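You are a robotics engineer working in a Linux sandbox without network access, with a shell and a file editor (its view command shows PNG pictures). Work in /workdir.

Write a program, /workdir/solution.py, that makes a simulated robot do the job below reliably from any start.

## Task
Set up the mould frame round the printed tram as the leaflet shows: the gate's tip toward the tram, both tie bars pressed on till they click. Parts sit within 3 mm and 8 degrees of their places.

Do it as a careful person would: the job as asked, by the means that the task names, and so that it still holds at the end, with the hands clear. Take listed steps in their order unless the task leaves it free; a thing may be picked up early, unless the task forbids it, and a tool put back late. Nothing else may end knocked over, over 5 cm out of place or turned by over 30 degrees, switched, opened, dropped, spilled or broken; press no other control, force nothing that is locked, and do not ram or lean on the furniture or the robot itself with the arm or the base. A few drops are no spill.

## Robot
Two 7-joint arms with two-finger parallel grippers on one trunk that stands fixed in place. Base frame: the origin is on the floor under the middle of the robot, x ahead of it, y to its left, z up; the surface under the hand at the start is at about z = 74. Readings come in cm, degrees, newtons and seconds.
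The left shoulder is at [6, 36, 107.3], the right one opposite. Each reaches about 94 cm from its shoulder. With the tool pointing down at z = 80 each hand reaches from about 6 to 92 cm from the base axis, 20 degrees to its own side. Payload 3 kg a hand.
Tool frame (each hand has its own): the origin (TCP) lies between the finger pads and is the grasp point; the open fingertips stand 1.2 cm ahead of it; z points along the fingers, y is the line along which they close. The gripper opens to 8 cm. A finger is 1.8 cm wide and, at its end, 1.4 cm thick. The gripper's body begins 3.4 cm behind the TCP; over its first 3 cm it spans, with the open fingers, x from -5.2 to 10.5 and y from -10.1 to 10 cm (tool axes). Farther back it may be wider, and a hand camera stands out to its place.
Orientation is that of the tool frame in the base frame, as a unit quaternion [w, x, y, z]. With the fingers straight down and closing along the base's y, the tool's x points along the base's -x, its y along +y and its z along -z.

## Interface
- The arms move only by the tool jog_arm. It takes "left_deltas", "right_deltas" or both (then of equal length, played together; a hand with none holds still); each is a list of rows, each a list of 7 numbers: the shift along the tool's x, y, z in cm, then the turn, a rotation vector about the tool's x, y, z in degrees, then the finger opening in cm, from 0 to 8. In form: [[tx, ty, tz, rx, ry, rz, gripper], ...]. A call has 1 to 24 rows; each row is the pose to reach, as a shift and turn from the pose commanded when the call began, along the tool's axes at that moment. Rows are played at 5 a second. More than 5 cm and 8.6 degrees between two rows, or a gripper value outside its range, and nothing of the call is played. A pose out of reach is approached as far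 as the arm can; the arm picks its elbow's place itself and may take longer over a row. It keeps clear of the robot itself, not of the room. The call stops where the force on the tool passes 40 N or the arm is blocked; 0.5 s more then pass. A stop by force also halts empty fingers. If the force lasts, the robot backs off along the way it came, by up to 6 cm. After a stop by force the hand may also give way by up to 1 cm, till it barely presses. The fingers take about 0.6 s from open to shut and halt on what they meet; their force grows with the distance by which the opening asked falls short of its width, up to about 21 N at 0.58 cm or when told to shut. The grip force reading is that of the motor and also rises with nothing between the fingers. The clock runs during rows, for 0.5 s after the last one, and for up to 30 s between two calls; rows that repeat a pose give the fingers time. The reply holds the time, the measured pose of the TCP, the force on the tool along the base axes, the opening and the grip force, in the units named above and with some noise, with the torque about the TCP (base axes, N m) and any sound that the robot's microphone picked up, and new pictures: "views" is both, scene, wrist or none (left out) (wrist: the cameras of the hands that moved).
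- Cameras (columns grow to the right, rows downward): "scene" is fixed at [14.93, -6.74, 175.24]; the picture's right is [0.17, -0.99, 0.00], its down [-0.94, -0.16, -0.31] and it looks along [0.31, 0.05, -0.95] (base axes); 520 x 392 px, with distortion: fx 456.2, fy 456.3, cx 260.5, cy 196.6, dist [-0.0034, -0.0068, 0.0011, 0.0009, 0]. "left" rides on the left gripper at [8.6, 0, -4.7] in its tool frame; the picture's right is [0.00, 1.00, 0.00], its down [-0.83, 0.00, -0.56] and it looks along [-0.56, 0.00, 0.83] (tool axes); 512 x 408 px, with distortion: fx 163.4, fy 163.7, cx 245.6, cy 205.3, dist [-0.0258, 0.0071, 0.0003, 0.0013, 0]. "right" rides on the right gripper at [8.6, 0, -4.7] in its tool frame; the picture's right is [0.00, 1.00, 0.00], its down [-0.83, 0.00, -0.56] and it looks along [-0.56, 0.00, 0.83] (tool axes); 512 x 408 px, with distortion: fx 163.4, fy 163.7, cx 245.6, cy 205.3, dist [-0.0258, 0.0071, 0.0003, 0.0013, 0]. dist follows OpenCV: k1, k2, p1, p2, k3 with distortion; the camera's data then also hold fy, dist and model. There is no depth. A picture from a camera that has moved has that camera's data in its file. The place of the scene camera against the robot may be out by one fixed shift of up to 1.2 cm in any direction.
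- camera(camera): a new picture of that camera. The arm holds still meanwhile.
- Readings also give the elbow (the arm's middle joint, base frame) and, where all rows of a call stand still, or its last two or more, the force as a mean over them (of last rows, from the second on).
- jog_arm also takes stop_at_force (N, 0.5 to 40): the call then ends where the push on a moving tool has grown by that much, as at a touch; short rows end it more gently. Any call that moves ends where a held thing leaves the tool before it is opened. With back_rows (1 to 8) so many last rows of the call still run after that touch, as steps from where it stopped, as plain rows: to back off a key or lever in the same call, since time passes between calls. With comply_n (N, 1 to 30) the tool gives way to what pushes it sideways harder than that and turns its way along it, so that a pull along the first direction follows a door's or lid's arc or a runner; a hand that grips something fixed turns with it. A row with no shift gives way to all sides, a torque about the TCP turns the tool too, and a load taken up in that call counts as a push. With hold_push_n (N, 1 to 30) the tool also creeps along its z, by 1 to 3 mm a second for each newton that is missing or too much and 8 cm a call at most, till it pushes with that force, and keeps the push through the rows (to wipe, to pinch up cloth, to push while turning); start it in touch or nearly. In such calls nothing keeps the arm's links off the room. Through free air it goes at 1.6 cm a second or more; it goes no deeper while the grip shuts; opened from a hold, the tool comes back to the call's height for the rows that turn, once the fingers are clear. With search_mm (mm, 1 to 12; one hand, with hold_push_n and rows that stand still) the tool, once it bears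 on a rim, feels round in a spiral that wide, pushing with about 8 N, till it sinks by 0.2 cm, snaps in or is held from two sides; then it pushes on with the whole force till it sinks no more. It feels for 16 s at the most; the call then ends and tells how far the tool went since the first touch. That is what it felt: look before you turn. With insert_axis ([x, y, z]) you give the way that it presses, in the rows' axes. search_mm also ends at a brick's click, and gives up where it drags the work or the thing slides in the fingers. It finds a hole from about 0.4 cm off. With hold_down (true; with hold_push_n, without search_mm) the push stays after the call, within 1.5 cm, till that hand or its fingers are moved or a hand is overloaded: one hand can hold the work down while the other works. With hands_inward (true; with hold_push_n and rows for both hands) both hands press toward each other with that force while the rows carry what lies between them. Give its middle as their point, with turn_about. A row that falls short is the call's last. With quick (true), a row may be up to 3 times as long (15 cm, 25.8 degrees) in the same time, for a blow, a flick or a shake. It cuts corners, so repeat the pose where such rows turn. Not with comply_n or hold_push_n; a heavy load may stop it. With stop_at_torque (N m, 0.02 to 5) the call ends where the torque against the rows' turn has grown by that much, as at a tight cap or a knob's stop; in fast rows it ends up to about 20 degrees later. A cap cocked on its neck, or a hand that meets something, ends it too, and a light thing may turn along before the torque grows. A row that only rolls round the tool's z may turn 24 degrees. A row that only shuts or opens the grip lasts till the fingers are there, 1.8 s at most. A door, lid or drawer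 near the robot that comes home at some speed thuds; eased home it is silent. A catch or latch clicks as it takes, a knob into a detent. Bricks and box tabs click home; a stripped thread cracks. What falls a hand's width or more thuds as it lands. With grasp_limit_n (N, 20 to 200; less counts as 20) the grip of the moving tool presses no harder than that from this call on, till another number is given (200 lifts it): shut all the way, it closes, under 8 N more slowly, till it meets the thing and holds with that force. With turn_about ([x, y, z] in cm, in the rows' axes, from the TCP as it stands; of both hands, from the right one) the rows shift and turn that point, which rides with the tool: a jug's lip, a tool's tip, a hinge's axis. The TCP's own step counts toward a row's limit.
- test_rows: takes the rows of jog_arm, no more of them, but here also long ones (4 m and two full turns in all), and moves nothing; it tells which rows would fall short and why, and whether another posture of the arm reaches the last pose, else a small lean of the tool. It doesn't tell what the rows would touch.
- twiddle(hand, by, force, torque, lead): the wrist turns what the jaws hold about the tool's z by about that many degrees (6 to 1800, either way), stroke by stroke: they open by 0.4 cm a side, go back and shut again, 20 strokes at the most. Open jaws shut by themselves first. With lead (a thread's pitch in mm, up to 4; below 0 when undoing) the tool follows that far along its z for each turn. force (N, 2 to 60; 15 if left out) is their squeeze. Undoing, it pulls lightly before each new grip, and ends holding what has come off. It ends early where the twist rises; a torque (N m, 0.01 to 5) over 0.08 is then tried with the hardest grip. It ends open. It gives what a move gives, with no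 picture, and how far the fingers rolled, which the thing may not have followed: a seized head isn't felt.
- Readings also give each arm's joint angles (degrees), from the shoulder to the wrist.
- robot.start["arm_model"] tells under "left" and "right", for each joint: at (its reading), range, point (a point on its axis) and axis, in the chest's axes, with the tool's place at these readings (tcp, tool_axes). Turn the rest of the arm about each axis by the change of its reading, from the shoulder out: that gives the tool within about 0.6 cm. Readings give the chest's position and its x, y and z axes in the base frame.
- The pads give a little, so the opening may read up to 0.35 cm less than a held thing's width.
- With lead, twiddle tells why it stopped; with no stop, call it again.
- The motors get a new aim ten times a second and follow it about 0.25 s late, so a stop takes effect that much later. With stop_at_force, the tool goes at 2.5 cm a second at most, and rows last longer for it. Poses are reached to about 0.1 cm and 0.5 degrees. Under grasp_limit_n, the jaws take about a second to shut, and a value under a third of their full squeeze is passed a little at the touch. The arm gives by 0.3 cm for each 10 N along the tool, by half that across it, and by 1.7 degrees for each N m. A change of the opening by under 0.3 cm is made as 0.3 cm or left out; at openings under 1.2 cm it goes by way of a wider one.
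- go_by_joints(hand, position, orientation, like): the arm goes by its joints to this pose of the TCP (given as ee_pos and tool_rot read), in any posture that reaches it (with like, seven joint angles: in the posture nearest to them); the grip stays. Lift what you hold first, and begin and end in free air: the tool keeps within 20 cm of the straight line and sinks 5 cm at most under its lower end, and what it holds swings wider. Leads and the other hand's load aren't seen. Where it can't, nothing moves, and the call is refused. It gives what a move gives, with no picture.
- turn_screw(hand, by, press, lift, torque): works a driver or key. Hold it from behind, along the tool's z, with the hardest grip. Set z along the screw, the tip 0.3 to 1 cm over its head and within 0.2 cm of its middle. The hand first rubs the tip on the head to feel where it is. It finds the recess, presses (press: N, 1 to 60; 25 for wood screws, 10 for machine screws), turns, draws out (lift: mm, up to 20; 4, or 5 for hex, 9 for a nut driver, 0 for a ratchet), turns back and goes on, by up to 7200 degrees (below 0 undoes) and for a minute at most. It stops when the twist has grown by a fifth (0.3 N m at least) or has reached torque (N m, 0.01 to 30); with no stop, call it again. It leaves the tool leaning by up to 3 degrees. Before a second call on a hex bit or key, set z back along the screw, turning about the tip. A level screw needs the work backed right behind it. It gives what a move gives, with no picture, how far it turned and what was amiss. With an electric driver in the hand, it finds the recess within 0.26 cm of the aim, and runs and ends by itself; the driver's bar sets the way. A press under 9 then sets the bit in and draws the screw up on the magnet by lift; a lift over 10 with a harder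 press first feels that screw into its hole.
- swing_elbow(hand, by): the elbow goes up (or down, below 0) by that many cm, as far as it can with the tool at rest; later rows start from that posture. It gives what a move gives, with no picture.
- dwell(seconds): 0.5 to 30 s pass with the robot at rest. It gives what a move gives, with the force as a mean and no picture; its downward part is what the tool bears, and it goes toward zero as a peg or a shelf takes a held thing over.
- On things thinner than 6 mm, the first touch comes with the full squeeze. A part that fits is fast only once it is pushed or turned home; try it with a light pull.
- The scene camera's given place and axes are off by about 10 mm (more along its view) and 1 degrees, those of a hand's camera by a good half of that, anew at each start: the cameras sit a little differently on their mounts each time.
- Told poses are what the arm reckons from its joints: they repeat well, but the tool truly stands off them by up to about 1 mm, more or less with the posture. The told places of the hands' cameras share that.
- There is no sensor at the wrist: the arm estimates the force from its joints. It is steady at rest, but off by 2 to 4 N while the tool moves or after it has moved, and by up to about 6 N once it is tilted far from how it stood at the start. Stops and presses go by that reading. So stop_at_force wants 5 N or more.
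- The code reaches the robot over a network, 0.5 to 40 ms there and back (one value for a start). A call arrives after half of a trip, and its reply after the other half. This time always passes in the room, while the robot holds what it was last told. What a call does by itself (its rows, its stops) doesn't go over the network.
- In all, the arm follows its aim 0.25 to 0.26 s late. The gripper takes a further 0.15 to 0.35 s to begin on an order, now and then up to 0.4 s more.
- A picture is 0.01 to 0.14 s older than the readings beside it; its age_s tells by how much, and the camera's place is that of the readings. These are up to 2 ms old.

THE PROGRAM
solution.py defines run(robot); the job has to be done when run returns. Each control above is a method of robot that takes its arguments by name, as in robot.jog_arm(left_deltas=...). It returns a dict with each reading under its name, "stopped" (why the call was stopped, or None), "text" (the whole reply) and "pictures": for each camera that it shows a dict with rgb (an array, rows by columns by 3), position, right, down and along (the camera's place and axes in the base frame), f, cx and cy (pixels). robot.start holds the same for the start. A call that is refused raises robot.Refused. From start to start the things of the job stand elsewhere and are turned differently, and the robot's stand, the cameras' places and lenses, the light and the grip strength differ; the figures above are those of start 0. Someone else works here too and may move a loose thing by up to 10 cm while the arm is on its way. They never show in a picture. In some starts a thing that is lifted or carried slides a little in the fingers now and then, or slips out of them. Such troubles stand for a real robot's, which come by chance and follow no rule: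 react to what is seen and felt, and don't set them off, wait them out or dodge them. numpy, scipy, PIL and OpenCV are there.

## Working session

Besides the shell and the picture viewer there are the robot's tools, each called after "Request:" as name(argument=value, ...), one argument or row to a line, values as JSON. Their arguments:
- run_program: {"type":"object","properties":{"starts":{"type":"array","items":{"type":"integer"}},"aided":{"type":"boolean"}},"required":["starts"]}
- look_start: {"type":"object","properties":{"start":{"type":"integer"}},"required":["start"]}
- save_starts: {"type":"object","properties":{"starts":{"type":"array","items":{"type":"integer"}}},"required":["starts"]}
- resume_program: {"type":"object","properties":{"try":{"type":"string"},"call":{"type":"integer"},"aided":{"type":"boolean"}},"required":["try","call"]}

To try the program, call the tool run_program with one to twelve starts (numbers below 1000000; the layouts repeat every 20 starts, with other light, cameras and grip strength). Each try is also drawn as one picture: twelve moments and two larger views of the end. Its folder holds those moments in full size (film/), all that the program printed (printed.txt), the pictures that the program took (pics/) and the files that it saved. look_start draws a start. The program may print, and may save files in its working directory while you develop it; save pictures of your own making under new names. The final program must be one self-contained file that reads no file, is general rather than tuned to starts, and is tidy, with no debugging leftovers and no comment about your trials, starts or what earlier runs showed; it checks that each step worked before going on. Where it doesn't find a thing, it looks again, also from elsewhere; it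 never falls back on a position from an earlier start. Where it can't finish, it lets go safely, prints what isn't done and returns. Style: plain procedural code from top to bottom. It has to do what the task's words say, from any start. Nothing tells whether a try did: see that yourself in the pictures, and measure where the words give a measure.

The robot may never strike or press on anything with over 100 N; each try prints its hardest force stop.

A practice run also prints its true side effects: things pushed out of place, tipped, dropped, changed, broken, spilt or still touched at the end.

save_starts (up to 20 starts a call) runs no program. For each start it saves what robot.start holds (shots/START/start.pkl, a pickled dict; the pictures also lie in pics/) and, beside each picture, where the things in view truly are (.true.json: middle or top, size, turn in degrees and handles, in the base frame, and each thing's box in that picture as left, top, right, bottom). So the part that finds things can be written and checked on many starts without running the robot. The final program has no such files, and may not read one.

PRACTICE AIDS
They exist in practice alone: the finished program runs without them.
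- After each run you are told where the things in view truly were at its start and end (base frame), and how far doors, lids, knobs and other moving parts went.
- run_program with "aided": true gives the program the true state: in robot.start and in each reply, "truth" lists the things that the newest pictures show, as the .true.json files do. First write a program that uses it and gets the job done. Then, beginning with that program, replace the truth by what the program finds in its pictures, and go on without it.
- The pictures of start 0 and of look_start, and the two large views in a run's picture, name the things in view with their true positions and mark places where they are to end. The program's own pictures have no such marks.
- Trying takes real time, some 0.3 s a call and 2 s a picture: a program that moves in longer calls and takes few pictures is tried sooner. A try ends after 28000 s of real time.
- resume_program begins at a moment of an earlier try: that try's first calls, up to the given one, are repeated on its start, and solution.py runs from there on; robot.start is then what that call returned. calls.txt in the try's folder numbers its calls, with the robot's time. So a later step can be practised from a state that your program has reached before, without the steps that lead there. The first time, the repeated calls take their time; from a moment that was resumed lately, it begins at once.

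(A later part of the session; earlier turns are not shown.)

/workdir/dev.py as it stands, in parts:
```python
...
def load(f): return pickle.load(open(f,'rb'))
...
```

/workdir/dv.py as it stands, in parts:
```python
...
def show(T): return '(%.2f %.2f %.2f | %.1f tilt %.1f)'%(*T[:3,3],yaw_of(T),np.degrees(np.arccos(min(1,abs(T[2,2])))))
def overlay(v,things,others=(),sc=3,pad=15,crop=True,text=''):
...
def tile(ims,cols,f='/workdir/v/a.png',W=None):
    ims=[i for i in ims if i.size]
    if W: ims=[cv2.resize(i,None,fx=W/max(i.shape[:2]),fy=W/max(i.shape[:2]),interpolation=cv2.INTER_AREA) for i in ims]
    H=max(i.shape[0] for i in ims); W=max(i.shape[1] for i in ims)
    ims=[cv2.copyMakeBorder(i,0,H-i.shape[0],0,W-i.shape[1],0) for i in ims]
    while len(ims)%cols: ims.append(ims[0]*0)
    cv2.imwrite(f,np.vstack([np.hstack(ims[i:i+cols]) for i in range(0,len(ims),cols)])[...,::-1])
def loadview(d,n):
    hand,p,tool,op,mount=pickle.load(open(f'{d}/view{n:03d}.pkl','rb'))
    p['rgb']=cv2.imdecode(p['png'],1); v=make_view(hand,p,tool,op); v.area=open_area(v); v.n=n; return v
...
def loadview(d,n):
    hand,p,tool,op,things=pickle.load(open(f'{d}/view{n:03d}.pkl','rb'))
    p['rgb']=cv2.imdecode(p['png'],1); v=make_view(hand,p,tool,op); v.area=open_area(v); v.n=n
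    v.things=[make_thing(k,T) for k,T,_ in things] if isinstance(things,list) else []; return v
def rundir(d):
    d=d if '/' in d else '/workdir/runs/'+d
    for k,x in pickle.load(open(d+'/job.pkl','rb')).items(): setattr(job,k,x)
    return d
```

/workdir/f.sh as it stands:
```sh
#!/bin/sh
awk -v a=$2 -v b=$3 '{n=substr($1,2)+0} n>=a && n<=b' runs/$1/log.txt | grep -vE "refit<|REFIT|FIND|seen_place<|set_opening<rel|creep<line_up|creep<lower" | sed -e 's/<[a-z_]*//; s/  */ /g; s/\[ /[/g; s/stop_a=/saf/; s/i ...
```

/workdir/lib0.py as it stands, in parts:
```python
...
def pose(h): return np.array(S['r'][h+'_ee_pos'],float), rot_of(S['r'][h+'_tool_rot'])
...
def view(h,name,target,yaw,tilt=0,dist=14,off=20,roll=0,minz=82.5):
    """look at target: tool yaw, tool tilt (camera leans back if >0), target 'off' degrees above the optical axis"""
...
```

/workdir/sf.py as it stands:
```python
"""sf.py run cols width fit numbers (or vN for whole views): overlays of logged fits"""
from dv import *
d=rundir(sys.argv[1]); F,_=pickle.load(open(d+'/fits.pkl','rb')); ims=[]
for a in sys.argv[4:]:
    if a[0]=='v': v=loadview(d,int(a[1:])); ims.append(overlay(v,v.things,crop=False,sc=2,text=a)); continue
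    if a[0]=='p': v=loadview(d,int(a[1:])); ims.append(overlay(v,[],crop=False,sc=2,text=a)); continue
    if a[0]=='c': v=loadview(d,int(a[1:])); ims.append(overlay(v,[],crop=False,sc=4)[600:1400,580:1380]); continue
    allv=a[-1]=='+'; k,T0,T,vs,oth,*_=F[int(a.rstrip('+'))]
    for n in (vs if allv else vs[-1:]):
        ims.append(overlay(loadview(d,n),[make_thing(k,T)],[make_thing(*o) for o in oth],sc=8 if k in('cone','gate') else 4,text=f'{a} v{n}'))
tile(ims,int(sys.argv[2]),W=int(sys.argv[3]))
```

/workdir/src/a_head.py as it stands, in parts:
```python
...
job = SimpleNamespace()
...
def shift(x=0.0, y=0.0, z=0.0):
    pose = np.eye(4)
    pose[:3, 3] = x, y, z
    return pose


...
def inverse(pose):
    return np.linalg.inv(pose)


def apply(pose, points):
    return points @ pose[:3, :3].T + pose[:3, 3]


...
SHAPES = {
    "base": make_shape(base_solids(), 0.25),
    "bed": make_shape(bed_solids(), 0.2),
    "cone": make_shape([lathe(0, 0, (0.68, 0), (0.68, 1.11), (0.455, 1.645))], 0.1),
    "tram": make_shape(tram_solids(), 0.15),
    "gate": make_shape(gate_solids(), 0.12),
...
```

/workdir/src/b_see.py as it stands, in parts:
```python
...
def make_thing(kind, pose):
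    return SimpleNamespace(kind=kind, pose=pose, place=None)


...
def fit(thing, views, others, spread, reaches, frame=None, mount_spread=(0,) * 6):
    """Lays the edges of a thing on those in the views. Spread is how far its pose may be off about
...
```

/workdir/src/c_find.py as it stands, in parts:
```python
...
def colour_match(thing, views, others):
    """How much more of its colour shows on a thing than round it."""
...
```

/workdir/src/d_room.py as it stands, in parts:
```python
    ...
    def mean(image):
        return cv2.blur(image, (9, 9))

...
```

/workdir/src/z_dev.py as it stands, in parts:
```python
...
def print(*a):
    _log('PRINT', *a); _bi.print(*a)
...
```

```bash
cd /workdir; python - <<'E'
from dv import *
d=rundir('015_start55'); F,TR=pickle.load(open(d+'/fits.pkl','rb')); last=None
for n in sorted(TR):
    if n<28: continue
    c=sorted(tuple(t['centre']) for t in TR[n] if isinstance(t,dict) and t.get('name')=='locating cone' and t['centre'][2]>76)
    if c!=last: print(n,c)
    last=c
print(TR[40][0])
E
./f.sh 015_start55 88 112
```

```text
28 []
31 [(56.1, 4.6, 82.6)]
32 [(56.0, 4.7, 78.8)]
33 [(56.0, 4.7, 77.6)]
36 [(56.0, 4.7, 77.6), (59.5, 4.5, 82.8)]
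37 [(56.0, 4.7, 77.6), (59.7, 4.6, 78.8)]
38 [(56.0, 4.7, 77.6), (59.5, 4.7, 77.6)]
41 [(56.0, 4.7, 77.6), (59.5, -2.8, 82.6), (59.5, 4.7, 77.6)]
42 [(56.0, 4.7, 77.6), (59.5, -2.8, 78.8), (59.5, 4.7, 77.6)]
43 [(56.0, 4.7, 77.6), (59.6, 4.7, 77.6), (59.8, -2.7, 77.6)]
53 [(56.1, 4.7, 77.6), (59.6, 4.7, 77.6), (59.8, -2.7, 77.6)]
58 [(56.0, 4.7, 77.6), (59.6, 4.7, 77.6), (59.7, -2.7, 77.6)]
72 [(56.0, 4.7, 77.6), (59.5, 4.7, 77.6), (59.7, -2.7, 77.6)]
77 [(56.0, 4.7, 77.6), (59.5, 4.7, 77.6), (59.6, -2.8, 77.6)]
89 [(56.0, 4.8, 77.6), (59.5, 4.7, 77.6), (59.6, -2.8, 77.6)]
101 [(56.0, 4.8, 77.6), (59.6, -2.8, 77.6), (59.7, 4.6, 77.9)]
{'name': 'parting bed', 'centre': [57.8, 0.0, 76.3], 'size': [13.9, 5.7, 2.3], 'yaw': -90.0, 'tilt': 0, 'foot_top_z': [75.2, 77.5]}
#92 line_up HAND fit30 cone v31 H0 0.90 [-0.01 -0.01 -0. ] H1 0.90 [-0. -0.02 -0. ] 
#95 line_up HAND fit33 cone v32 H0 0.87 [0.02 -0.04 0. ] H1 0.87 [-0. 0.03 -0. ] 
#98 creep jog r saf8 (56.07 4.75 78.18|-74.9 t0.3) miss [-0.01 0.03 0.06] F [-0.1 0.5 -1.2] w1.29 
#101 in_place fit38 cone v33 (56.14 4.70 76.92|30.0 t0.0) d [0. -0. -0. 0.05 0.02 -0. ] s0.94
#101 put_in IN_PLACE cone True 
#101 fill CHOOSE cone (59.64 15.80 74.03|-3.4 t0.1) left cost 3.0 grip (0.00 0.00 1.75|75.0 t20.0) open 2.8 
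#110 set_opening jog l (59.52 16.07 75.78|71.6 t20.0) miss [0.02 -0.01 0.02] F [1.9 1.6 1.3] w1.26 
```

```bash
cd /workdir; for r in 014_start40 015_start51 015_start54; do n=$(grep -m1 "does not go in" runs/$r/log.txt | cut -d' ' -f1 | tr -d '#'); echo "== $r"; ./f.sh $r $((n-19)) $n | grep -E "CHOOSE|HAND|jog" | cut -c1-135; done; grep -n "passes 40\|40 N\|PRINT" runs/015_start50/log.txt | cut -c1-220
```

```text
== 014_start40
#364 line_up HAND fit159 tie bar v91 H0 0.78 [-0. 0. 0.06] H1 0.71 [-0.1 -0.15 0.01] 
#367 creep jog l saf8 (55.90 7.25 82.82|-179.5 t10.2) miss [0.1 0.01 0.59] F [1.4 -0.9 1. ] w1.71 TOUCH 
#368 seat jog l hold_p=10 search=2.5 (56.00 7.26 82.28|-179.8 t11.5) miss [0.1 0.01 -0.54] F [-0.7 -1.3 0.3] w1.71 SANK
#369 seat jog l hold_p=25 (55.99 7.26 82.27|-179.6 t10.9) miss [-0.01 0. -0.01] F [-5.7 2. 26.3] w1.71 
#370 seat jog l hold_p=30 (55.99 7.25 82.26|-179.6 t10.8) miss [-0.01 -0.01 -0.02] F [-5. 3. 30.5] w1.71 
#371 creep jog l saf8 (55.95 7.27 82.28|-179.7 t10.6) miss [0.15 0.03 -1.32] F [0.9 -2.4 0.3] w1.71 TOUCH 
#374 line_up HAND fit161 tie bar v92 H0 0.65 [0. -0.01 0.05] H1 0.74 [-0.1 -0.17 0.01] 
#377 line_up HAND fit163 tie bar v93 H0 0.52 [-0.01 0.02 0.13] H1 0.71 [-0.09 -0.25 0.01] SLID [-0.15 0.89 -0. ]
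#380 creep jog l saf8 (55.83 7.35 83.13|-179.7 t9.9) miss [0.02 0.04 -0.02] F [-0.6 -0.6 -0.1] w1.71 
#381 seat jog l hold_p=25 (55.74 7.30 82.91|-179.5 t9.3) miss [-0.07 -0.01 -0.24] F [-6.2 2.6 26.6] w1.71 
#382 seat jog l hold_p=30 (55.75 7.29 82.91|-179.7 t9.2) miss [-0.06 -0.02 -0.24] F [-5.6 3.5 30.8] w1.71 
#383 creep jog l saf8 (55.69 7.35 82.91|-179.7 t9.5) miss [-0.12 0.04 -1.61] F [-0.6 -1.3 2.1] w1.71 TOUCH 
== 015_start51
#350 creep jog l saf8 (54.74 7.28 82.27|-180.0 t0.3) miss [0.07 -0. 0.64] F [0.5 -0.4 0.2] w1.75 TOUCH 
#351 seat jog l hold_p=10 search=2.5 (54.68 7.26 81.71|-179.4 t1.8) miss [-0.06 -0.02 -0.56] F [0. 0.3 1. ] w1.75 SANK
#352 seat jog l hold_p=25 (54.69 7.26 81.69|-179.5 t1.8) miss [0.01 0. -0.02] F [-6.7 3. 24.6] w1.75 
#353 seat jog l hold_p=30 (54.70 7.26 81.68|-179.5 t1.8) miss [0.02 0. -0.03] F [-8.3 3.3 29.4] w1.75 
#354 creep jog l saf8 (54.75 7.27 81.78|179.8 t0.3) miss [0.08 -0.01 -1.22] F [0.8 0.9 1. ] w1.75 
#358 line_up HAND fit155 tie bar v88 H0 0.84 [-0.02 -0.04 0.1 ] H1 0.89 [-0. -0.07 -0.01] 
#361 line_up HAND fit157 tie bar v89 H0 0.94 [-0. 0.01 -0.01] H1 0.94 [-0. -0. 0.] 
#364 creep jog l saf8 (54.72 7.29 81.79|179.8 t0.6) miss [0.07 -0.01 0.17] F [-0.3 -1.5 -0.3] w1.75 TOUCH 
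#365 seat jog l hold_p=25 (54.74 7.27 81.67|179.8 t0.2) miss [0.02 -0.02 -0.12] F [-7.1 1.9 26.2] w1.75 
#366 seat jog l hold_p=30 (54.74 7.27 81.67|179.8 t0.3) miss [0.02 -0.02 -0.12] F [-7.5 2. 28.3] w1.75 
#367 creep jog l saf8 (54.70 7.30 81.71|179.8 t0.5) miss [0.05 0. -1.28] F [0.1 -0.2 2.5] w1.75 
== 015_start54
#340 line_up HAND fit151 tie bar v87 H0 0.67 [-0.01 -0. -0. ] H1 0.55 [0.04 -0.04 0.02] 
#343 creep jog l saf8 (49.87 17.25 82.03|180.0 t9.9) miss [-0.03 -0.02 0.26] F [-0.4 0.3 1.4] w1.74 TOUCH 
#344 seat jog l hold_p=25 (49.85 17.20 81.90|180.0 t10.6) miss [-0.02 -0.05 -0.13] F [-10.9 4.9 21.9] w1.74 
#345 seat jog l hold_p=30 (49.85 17.20 81.90|180.0 t10.3) miss [-0.02 -0.05 -0.13] F [-14.4 6.6 28.3] w1.74 
#346 creep jog l saf8 (49.89 17.25 81.99|179.9 t9.8) miss [-0.01 -0.02 -1.15] F [-6.9 -0.5 -0.7] w1.74 
#350 line_up HAND fit153 tie bar v88 H0 0.49 [-0.02 0. 0. ] H1 0.54 [0.04 -0.06 -0.01] 
#353 line_up HAND fit155 tie bar v89 H0 0.40 [-0.01 -0. -0. ] H1 0.31 [0.1 0.49 -0.01] 
#356 creep jog l saf8 (49.88 17.23 81.93|179.9 t10.4) miss [0.01 -0.04 0.14] F [-1.5 -0.4 5.2] w1.74 
#357 seat jog l hold_p=25 (49.89 17.23 81.92|179.9 t10.3) miss [0.02 -0.04 0.13] F [-8.7 1.7 23.9] w1.74 
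#358 seat jog l hold_p=30 (49.89 17.22 81.92|180.0 t10.3) miss [0.02 -0.05 0.13] F [-9.6 2.1 26.7] w1.74 
#359 creep jog l saf8 (49.89 17.25 82.24|179.9 t9.9) miss [0.02 -0.02 -0.92] F [-0.6 -0.3 -2. ] w1.74 TOUCH 
48:#88 fill<run PRINT bed: it slipped out of the fingers
309:#348 set_opening<release jog l  (52.85 -12.17 81.79|0.0 t0.3) miss [ 0.01 -0.03 -0.1 ] F [ 0.1 -0.3  1.1] w2.52 the force on the tool passed its limit at 40 N (the readings are from after the stop); the commanded pos
348:#394 run<run PRINT The mould frame is set up.
```

```bash
cd /workdir; for r in 014_start40 015_start51 015_start54 015_start50 015_start57; do echo "== $r"; awk '/^#/{n=$1} /heard/{printf "%s %s; ", n, $0}' runs/$r/raw.txt; echo; done; ./f.sh 015_start54 360 400 | cut -c1-140; ./f.sh 015_start50 343 352 | cut -c1-140
```

```text
== 014_start40
#344 heard: snap; #414 heard: snap; 
== 015_start51
#329 heard: snap; #399 heard: snap; 
== 015_start54
#322 heard: snap; #392 heard: snap; 
== 015_start50
#347 heard: snap; #387 heard: snap; 
== 015_start57
#331 heard: snap; #355 heard: snap; 
#363 creep jog l saf6 (45.04 -5.91 75.50|89.9 t10.1) miss [0.04 -0.01 0.2 ] F [-1.6 -1.1 -0.3] w1.74 TOUCH 
#373 fill CHOOSE tie bar (44.96 -8.86 74.00|90.2 t0.2) left cost 0.3 grip (0.00 0.00 1.35|-0.0 t0.0) open 3.2 
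#381 set_opening jog l (45.04 -8.88 75.36|90.2 t0.3) miss [-0.01 -0.03 0.06] F [-2. 0.8 -1.8] w1.72 
#385 line_up HAND fit161 tie bar v95 H0 0.70 [-0.04 0.02 0.07] H1 0.68 [-0. -0.05 0.02] 
#388 line_up HAND fit163 tie bar v96 H0 0.85 [-0.01 0. -0.02] H1 0.84 [-0. -0.01 -0. ] 
#391 creep jog l saf8 (52.81 17.24 81.91|179.8 t0.5) miss [0.01 -0.02 0.2 ] F [-1.1 -0.1 -1.4] w1.72 TOUCH 
#392 seat jog l hold_p=25 (52.84 17.24 81.77|179.8 t0.3) miss [0.03 0. -0.14] F [-9.5 4. 25.4] w1.72 ['heard: snap']
#396 in_place fit166 tie bar v97 (52.81 17.28 80.40|179.8 t0.5) d [-0.1 0.02 -0.08 0.05 0.54 -0.06] s0.72
#396 put_in IN_PLACE tie bar True 
#399 run PRINT The mould frame is set up.
#345 creep jog l saf8 (52.83 -12.20 82.35|-0.1 t0.3) miss [0.01 0.01 0.77] F [1.2 -0.8 0.9] w1.70 TOUCH 
#346 seat jog l hold_p=10 search=2.5 (52.84 -12.14 81.89|-0.1 t0.7) miss [0.01 0.06 -0.46] F [0.8 -1.6 1.1] w1.70 SANK
#347 seat jog l hold_p=25 (52.85 -12.17 81.78|0.0 t0.5) miss [0.01 -0.03 -0.11] F [-3.9 6.3 24.4] w1.70 ['heard: snap']
#350 in_place fit150 tie bar v88 (52.72 -12.22 80.33|-180.0 t0.3) d [-0.02 0.02 -0.06 0.14 -0.29 0.11] s0.93
#350 put_in IN_PLACE tie bar True 
#350 fill CHOOSE tie bar (45.69 2.83 74.06|91.6 t0.2) right cost 2.8 PUSH (45.67 -3.01 75.79|-178.4 t15.0) to (45.66 0.84 75.79|-178.4 t15.0
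```

```bash
cd /workdir; grep -h "SLID" runs/01[45]_*/log.txt | grep -v "long wall" | sed -e 's/<[a-z_]*//; s/  */ /g; s/\[ /[/g' | cut -d' ' -f4- | cut -c1-110; python sf.py 015_start56 4 280 49 52 >/dev/null 2>&1; cp v/a.png v/b.png; python - <<'E'
from dv import *
ims=[]
for r,n in (('015_start56',41),('014_start46',41),('015_start42',42),('015_start42',46),('015_start53',41),('015_start54',42),('014_start44',52),('015_start42',57)):
    d=rundir(r); F,_=pickle.load(open(d+'/fits.pkl','rb')); f=[f for f in F if len(f)==5 and f[3][0]==n][0]
    ims.append(overlay(loadview(d,n),[make_thing(f[0],f[1])],sc=6,pad=14,text='%s v%d'%(r[-2:],n)))
tile(ims,4,W=280)
E
```

```text
fit157 tie bar v90 H0 0.77 [0. -0.01 0.4 ] H1 0.91 [-0.04 0.1 0.02] SLID [-0.04 0.1 0.02]
fit163 tie bar v93 H0 0.52 [-0.01 0.02 0.13] H1 0.71 [-0.09 -0.25 0.01] SLID [-0.15 0.89 -0. ]
fit26 bed v29 H0 0.28 [0.01 0.01 -0.14] H1 0.35 [-0. 0.16 -0.01] SLID [-0. 0.16 -0.01]
fit52 bed v26 H0 0.33 [0.05 0.09 -0.28] H1 0.76 [-0. 0.32 0.14] SLID [-0. 0.32 0.14]
fit117 gate v52 H0 0.24 [-0.01 0. -0.03] H1 0.33 [0. 0.65 0. ] SLID [0. 0.65 0. ]
fit96 tram v47 H0 0.34 [0. -0.02 0.06] H1 0.66 [0. 0.18 0. ] SLID [0. 0.18 0. ]
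fit56 cone v41 H0 0.24 [0.02 0. -0. ] H1 0.93 [0.04 0.06 0. ] SLID [0.14 0.68 0. ]
fit69 tram v46 H0 0.61 [0.02 0.05 0.07] H1 0.67 [-0.08 0.08 -0.01] SLID [-0.08 0.08 -0.01]
fit92 gate v56 H0 0.24 [0.01 -0.04 0.07] H1 0.68 [-0. 0.19 0.01] SLID [-0. 0.19 0.01]
fit28 bed v31 H0 0.30 [0.01 -0.06 -0.33] H1 0.62 [-0. 0.29 0.01] SLID [-0. 0.29 0.01]
fit54 cone v42 H0 0.16 [-0.01 -0.01 0. ] H1 0.77 [-0. -0.1 -0. ] SLID [-0. 0.61 0. ]
fit64 cone v46 H0 0.24 [-0.01 0.02 -0. ] H1 0.57 [0. -0.06 -0. ] SLID [0. 0.94 -0. ]
fit93 gate v57 H0 0.30 [0.03 0.03 0.07] H1 0.54 [-0. 0.08 0. ] SLID [-0. 0.4 -0. ]
fit95 gate v62 H0 0.07 [0. -0.01 -0. ] H1 0.63 [-0. 0.26 0.01] SLID [-0. 0.26 0.01]
fit56 cone v41 H0 0.26 [-0.01 -0.01 -0. ] H1 0.34 [0. 0.56 -0. ] SLID [0. 0.56 -0. ]
fit135 tie bar v76 H0 0.64 [0.03 0.06 0.26] H1 0.83 [-0. 0.12 0.02] SLID [-0. 0.12 0.02]
fit149 tie bar v86 H0 0.45 [0.02 0.02 -0.19] H1 0.85 [0. 0.11 -0.03] SLID [0. 0.11 -0.03]
fit59 cone v42 H0 0.30 [-0.01 0. 0. ] H1 0.83 [-0. -0.08 -0. ] SLID [0. 0.63 0. ]
fit20 bed v26 H0 0.33 [0.08 0.1 -0.04] H1 0.83 [-0. 0.38 -0.02] SLID [-0. 0.38 -0.02]
fit56 cone v41 H0 0.28 [-0.01 -0.05 -0. ] H1 0.40 [-0.01 0.96 0. ] SLID [-0.01 0.96 0. ]
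fit59 cone v42 H0 0.19 [-0. -0.02 -0. ] H1 0.33 [-0.01 0.74 -0. ] SLID [-0.01 0.74 -0. ]
```

View /workdir/v/a.png

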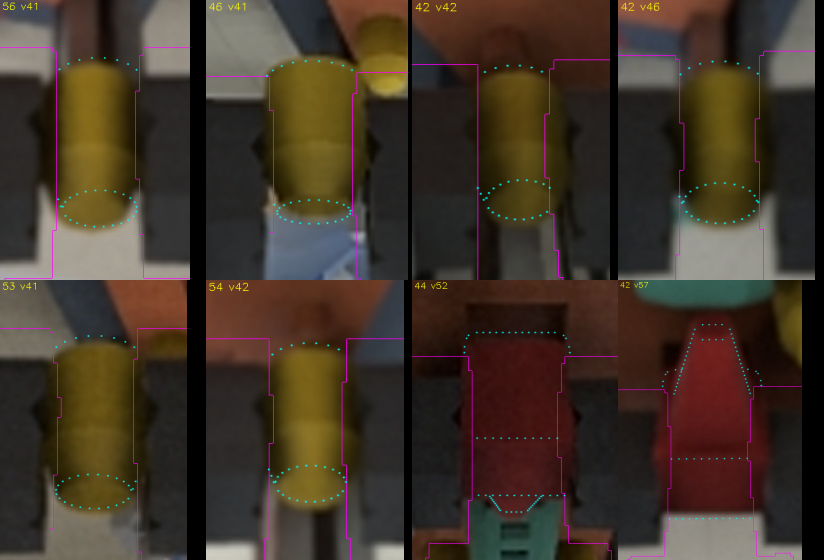

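```bash
cd /workdir; cat > t22.py <<'E'
from dv import *
import collections
def new(view, kind, pose):
    best, merit = None, 0.0
    for drop in (0, 0.3, 0.6, 0.9):
        trial = make_thing(kind, shift(z=-drop) @ pose)
        if drop:
            trial.pose, support = fit(trial, [view], job.things, (0.005, 0.05, 0.3, 0.2, 0.1, 0.4), (4, 3, 2, 1.5), view.tool)
        else:
            trial.pose, support = fit(trial, [view], job.things, (0.04, 0.05, 0.05, 0.2, 0.3, 0.4), (4, 3, 2, 1.5), view.tool)
        score = support * (1 if "wall" in kind else max(colour_match(trial, [view], job.things),0) ** P)
        if not drop:
            best, merit = trial.pose, max(score + 0.05, 0.4)
        elif score > merit and pose[2, 3] - trial.pose[2, 3] > 0.1:
            best, merit = trial.pose, score
    return best
R=pickle.load(open('inhand.pkl','rb')); P=float(sys.argv[1]); E=collections.defaultdict(list); seen=set()
for r,i,k,n,T0,c,oth in R:
    if (r,n-1) in seen: continue
    seen.add((r,n))
    d=rundir(r); v=loadview(d,n); mid=(SHAPES[k].low+SHAPES[k].high)/2; job.things=[make_thing(*o) for o in oth]
    e=c-apply(T0,mid)
    if np.hypot(*e[:2])>0.35: continue
    Tt=shift(z=e[2])@T0 if abs(e[2])>0.22 else T0
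    row=[]
    for s in (0,0.3,0.7):
        T=new(v,k,shift(z=s)@Tt); row+=[*apply(inverse(v.tool),apply(T,mid))-apply(inverse(v.tool),c)]
    E[k].append(row)
    if max(abs(np.array(row)[[2,5,8]]))>0.28: print(r[-2:],k,n,np.array(row)[[2,5,8]])
for k in E: print(k,len(E[k]),np.mean(E[k],0),np.std(E[k],0))
E
python t22.py 1 | sed 's/  */ /g; s/\[ /[/g'
```

```text
40 short wall 75 [-0.05 -0.33 -0.12]
43 bed 28 [-0. -0.34 -0.67]
43 long wall 63 [-0.05 -0.34 -0.74]
43 long wall 68 [-0.08 -0.37 -0.09]
44 long wall 61 [-0.02 -0.29 -0.04]
45 long wall 56 [-0. -0.28 -0.67]
46 tie bar 100 [0. -0.15 -0.67]
52 long wall 66 [-0.1 -0.36 -0.22]
41 short wall 71 [-0.05 -0.32 -0.08]
42 long wall 107 [-0.01 -0.3 -0.27]
42 short wall 122 [-0.17 -0.47 -0.18]
48 long wall 56 [-0.02 -0.3 0. ]
48 long wall 61 [-0.01 -0.26 -0.6 ]
49 long wall 61 [-0. -0.29 -0.17]
49 long wall 66 [-0.07 -0.35 -0.1 ]
49 short wall 71 [-0.13 -0.39 -0.15]
49 short wall 76 [-0.01 -0.3 -0.14]
49 tie bar 91 [-0.09 -0.29 -0.15]
50 long wall 71 [-0.08 -0.37 -0.06]
50 short wall 76 [-0.06 -0.33 -0.08]
50 tie bar 86 [0. -0.33 -0.72]
53 long wall 61 [-0.1 -0.39 -0.27]
54 long wall 66 [-0.1 -0.37 -0.14]
54 short wall 71 [-0.07 -0.34 -0.09]
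55 short wall 82 [0.04 0.42 0.08]
57 short wall 71 [-0.03 -0.09 -0.73]
23 long wall 85 [-0.02 -0.3 -0.12]
23 long wall 87 [-0.03 -0.3 -0.06]
23 short wall 104 [-0.07 -0.32 -0.3 ]
25 long wall 101 [-0.13 -0.41 -0.26]
25 short wall 106 [-0.14 -0.41 -0.11]
30 short wall 71 [-0.11 -0.11 -0.3 ]
30 tie bar 81 [0.03 -0.1 -0.66]
30 tie bar 83 [0.03 -0.11 -0.64]
30 tie bar 85 [-0. -0.16 -0.68]
32 bed 66 [0.11 -0.2 -0.63]
32 bed 81 [-0.01 -0.28 -0.7 ]
32 bed 88 [0.09 -0.22 -0.6 ]
bed 25 [0.01 -0.01 0.03 0.02 -0.01 -0.03 0.02 -0.02 -0.08] [0.05 0.06 0.04 0.07 0.06 0.11 0.05 0.05 0.25]
cone 65 [-0.04 0. 0.03 -0.03 0. 0.03 -0.03 0. 0.03] [0.07 0.05 0.05 0.06 0.05 0.06 0.07 0.05 0.06]
tram 19 [0.02 -0.01 -0.06 0.04 -0.01 -0.07 0.03 -0.01 -0.07] [0.05 0.06 0.05 0.08 0.06 0.06 0.06 0.06 0.06]
gate 23 [-0.02 -0.02 -0.03 -0.01 -0.02 -0.04 -0.01 -0.02 -0.04] [0.09 0.05 0.07 0.09 0.05 0.07 0.09 0.05 0.07]
long wall 40 [0.02 0.02 -0.04 0.02 0.02 -0.19 0.02 0.02 -0.13] [0.08 0.06 0.06 0.08 0.06 0.14 0.09 0.06 0.18]
short wall 37 [-0.02 0.01 -0.06 -0.03 0.01 -0.09 -0.01 0.01 -0.1 ] [0.09 0.06 0.05 0.11 0.06 0.18 0.09 0.06 0.13]
tie bar 43 [-0.04 -0.01 -0.01 -0.03 -0.01 -0.04 -0.03 -0. -0.1 ] [0.06 0.06 0.05 0.07 0.06 0.1 0.07 0.06 0.22]
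```

```bash
cd /workdir; python t22.py 0.5 | sed 's/  */ /g; s/\[ /[/g' | grep -v "wall"; sed -i 's/(0, 0.3, 0.6, 0.9)/(0, 0.25, 0.5, 0.75)/' t22.py;  python t22.py 0.5 | sed 's/  */ /g; s/\[ /[/g' | grep -v "wall"
```

```text
43 bed 28 [-0. -0.34 -0.67]
49 tie bar 91 [-0.09 -0.29 -0.15]
32 bed 66 [0.11 -0.2 -0.63]
32 bed 81 [-0.01 -0.28 -0.7 ]
32 bed 88 [0.09 -0.22 -0.6 ]
bed 25 [0.01 -0.01 0.03 0.02 -0.01 -0.03 0.02 -0.02 -0.08] [0.05 0.06 0.04 0.07 0.06 0.11 0.05 0.05 0.25]
cone 65 [-0.04 0. 0.03 -0.03 0. 0.03 -0.03 0. 0.03] [0.07 0.05 0.05 0.06 0.05 0.06 0.07 0.05 0.06]
tram 19 [0.02 -0.01 -0.06 0.04 -0.01 -0.07 0.03 -0.01 -0.07] [0.05 0.06 0.05 0.08 0.06 0.06 0.06 0.06 0.06]
gate 23 [-0.02 -0.02 -0.03 -0.01 -0.02 -0.04 -0.01 -0.02 -0.04] [0.09 0.05 0.07 0.09 0.05 0.07 0.09 0.05 0.07]
tie bar 43 [-0.04 -0.01 -0.01 -0.03 -0.01 -0.02 -0.03 -0.01 -0.02] [0.06 0.06 0.05 0.07 0.06 0.08 0.07 0.06 0.06]
43 bed 28 [-0. -0.34 -0.67]
49 tie bar 91 [-0.09 -0.29 -0.27]
32 bed 66 [0.11 -0.2 -0.63]
32 bed 81 [-0.01 -0.28 -0.7 ]
32 bed 88 [0.09 -0.22 -0.6 ]
bed 25 [0.01 -0.01 0.03 0.02 -0.01 -0.03 0.02 -0.02 -0.08] [0.05 0.06 0.04 0.07 0.06 0.11 0.05 0.05 0.25]
cone 65 [-0.04 0. 0.03 -0.03 0. 0.03 -0.03 0. 0.03] [0.07 0.05 0.05 0.06 0.05 0.06 0.07 0.05 0.06]
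tram 19 [0.02 -0.01 -0.06 0.04 -0.01 -0.07 0.03 -0.01 -0.07] [0.05 0.06 0.05 0.08 0.06 0.06 0.06 0.06 0.05]
gate 23 [-0.02 -0.02 -0.03 -0.02 -0.02 -0.04 -0.01 -0.02 -0.04] [0.09 0.05 0.07 0.09 0.05 0.07 0.09 0.05 0.08]
tie bar 43 [-0.04 -0.01 -0.01 -0.03 -0.01 -0.03 -0.03 -0.01 -0.03] [0.06 0.06 0.05 0.07 0.06 0.08 0.07 0.06 0.07]
```

```bash
cd /workdir; python - <<'E'
from dv import *
ims=[]
for r,n in (('014_start43',28),('013_start32',66),('013_start32',81)):
    d=rundir(r); F,TR=pickle.load(open(d+'/fits.pkl','rb')); f=[f for f in F if len(f)==5 and f[3][0]==n][0]
    ims.append(overlay(loadview(d,n),[make_thing(f[0],f[1])],sc=3,pad=14,text='%s v%d'%(r[-2:],n)))
    print([t for t in TR[n] if t['name']=='parting bed'],show(f[1]))
tile(ims,3,W=400)
E
./f.sh 014_start43 50 90 | grep -E "CHOOSE|HAND|jog|PRINT" | head -20 | cut -c1-140
```

```text
[{'name': 'parting bed', 'centre': [57.8, 0.1, 84.8], 'size': [13.9, 5.7, 2.3], 'yaw': -90.0, 'tilt': 9, 'foot_top_z': [82.6, 87.1]}] (57.82 0.01 83.19 | -90.2 tilt 0.1)
[{'name': 'parting bed', 'centre': [48.4, 4.5, 84.3], 'size': [13.9, 5.7, 2.3], 'yaw': -90.0, 'tilt': 0, 'foot_top_z': [83.1, 85.4]}] (48.41 4.42 83.09 | -90.2 tilt 0.1)
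[{'name': 'parting bed', 'centre': [48.4, 4.6, 85.2], 'size': [13.9, 5.7, 2.3], 'yaw': -91.0, 'tilt': 5, 'foot_top_z': [83.4, 86.9]}] (48.42 4.45 83.17 | -90.4 tilt 0.0)
#54 fill CHOOSE bed (66.49 -17.69 74.07|33.0 t0.2) right cost 2.5 grip (-3.00 0.00 1.45|-0.0 t0.0) open 7.1 
#65 set_opening jog r (64.01 -19.33 75.52|33.1 t0.1) miss [-0.02 0.01 0.04] F [-3.1 -1.8 9.2] w5.68 
#70 line_up HAND fit20 bed v26 H0 0.66 [-0.03 0.01 0.09] H1 0.29 [-0. 0.49 -0.02] 
#73 line_up HAND fit22 bed v27 H0 0.81 [-0.03 0.02 0.07] H1 0.71 [-0. 0.01 -0.11] 
#76 creep jog r saf8 (57.99 3.07 81.89|-89.7 t0.3) miss [0.1 0.06 5.35] F [0.1 0.1 1. ] w5.68 TOUCH 
#77 seat jog r hold_p=10 search=2.5 (57.96 2.91 77.99|-90.0 t5.6) miss [-0.03 -0.16 -3.9 ] F [-0.2 -0.5 0.8] w5.68 SANK
#78 creep jog r saf8 (57.92 3.01 83.13|-90.0 t0.3) miss [0.03 0. -0.04] F [1.1 -0.4 -1.3] w5.68 
#81 line_up HAND fit24 bed v28 H0 0.35 [-0.02 0. 0.14] H1 0.33 [-0. 0.71 0.01] 
#84 line_up HAND fit26 bed v29 H0 0.28 [0.01 0.01 -0.14] H1 0.35 [-0. 0.16 -0.01] SLID [-0. 0.16 -0.01]
#87 creep jog r saf8 (57.87 3.00 80.01|-89.5 t0.4) miss [0.02 0.01 3.3 ] F [-2.1 0.1 -0.5] w5.68 TOUCH 
#88 seat jog r hold_p=10 search=2.5 (57.86 3.03 76.76|-89.8 t6.5) miss [-0.01 0.03 -3.25] F [-1. -0.4 0.3] w5.68 SANK
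```

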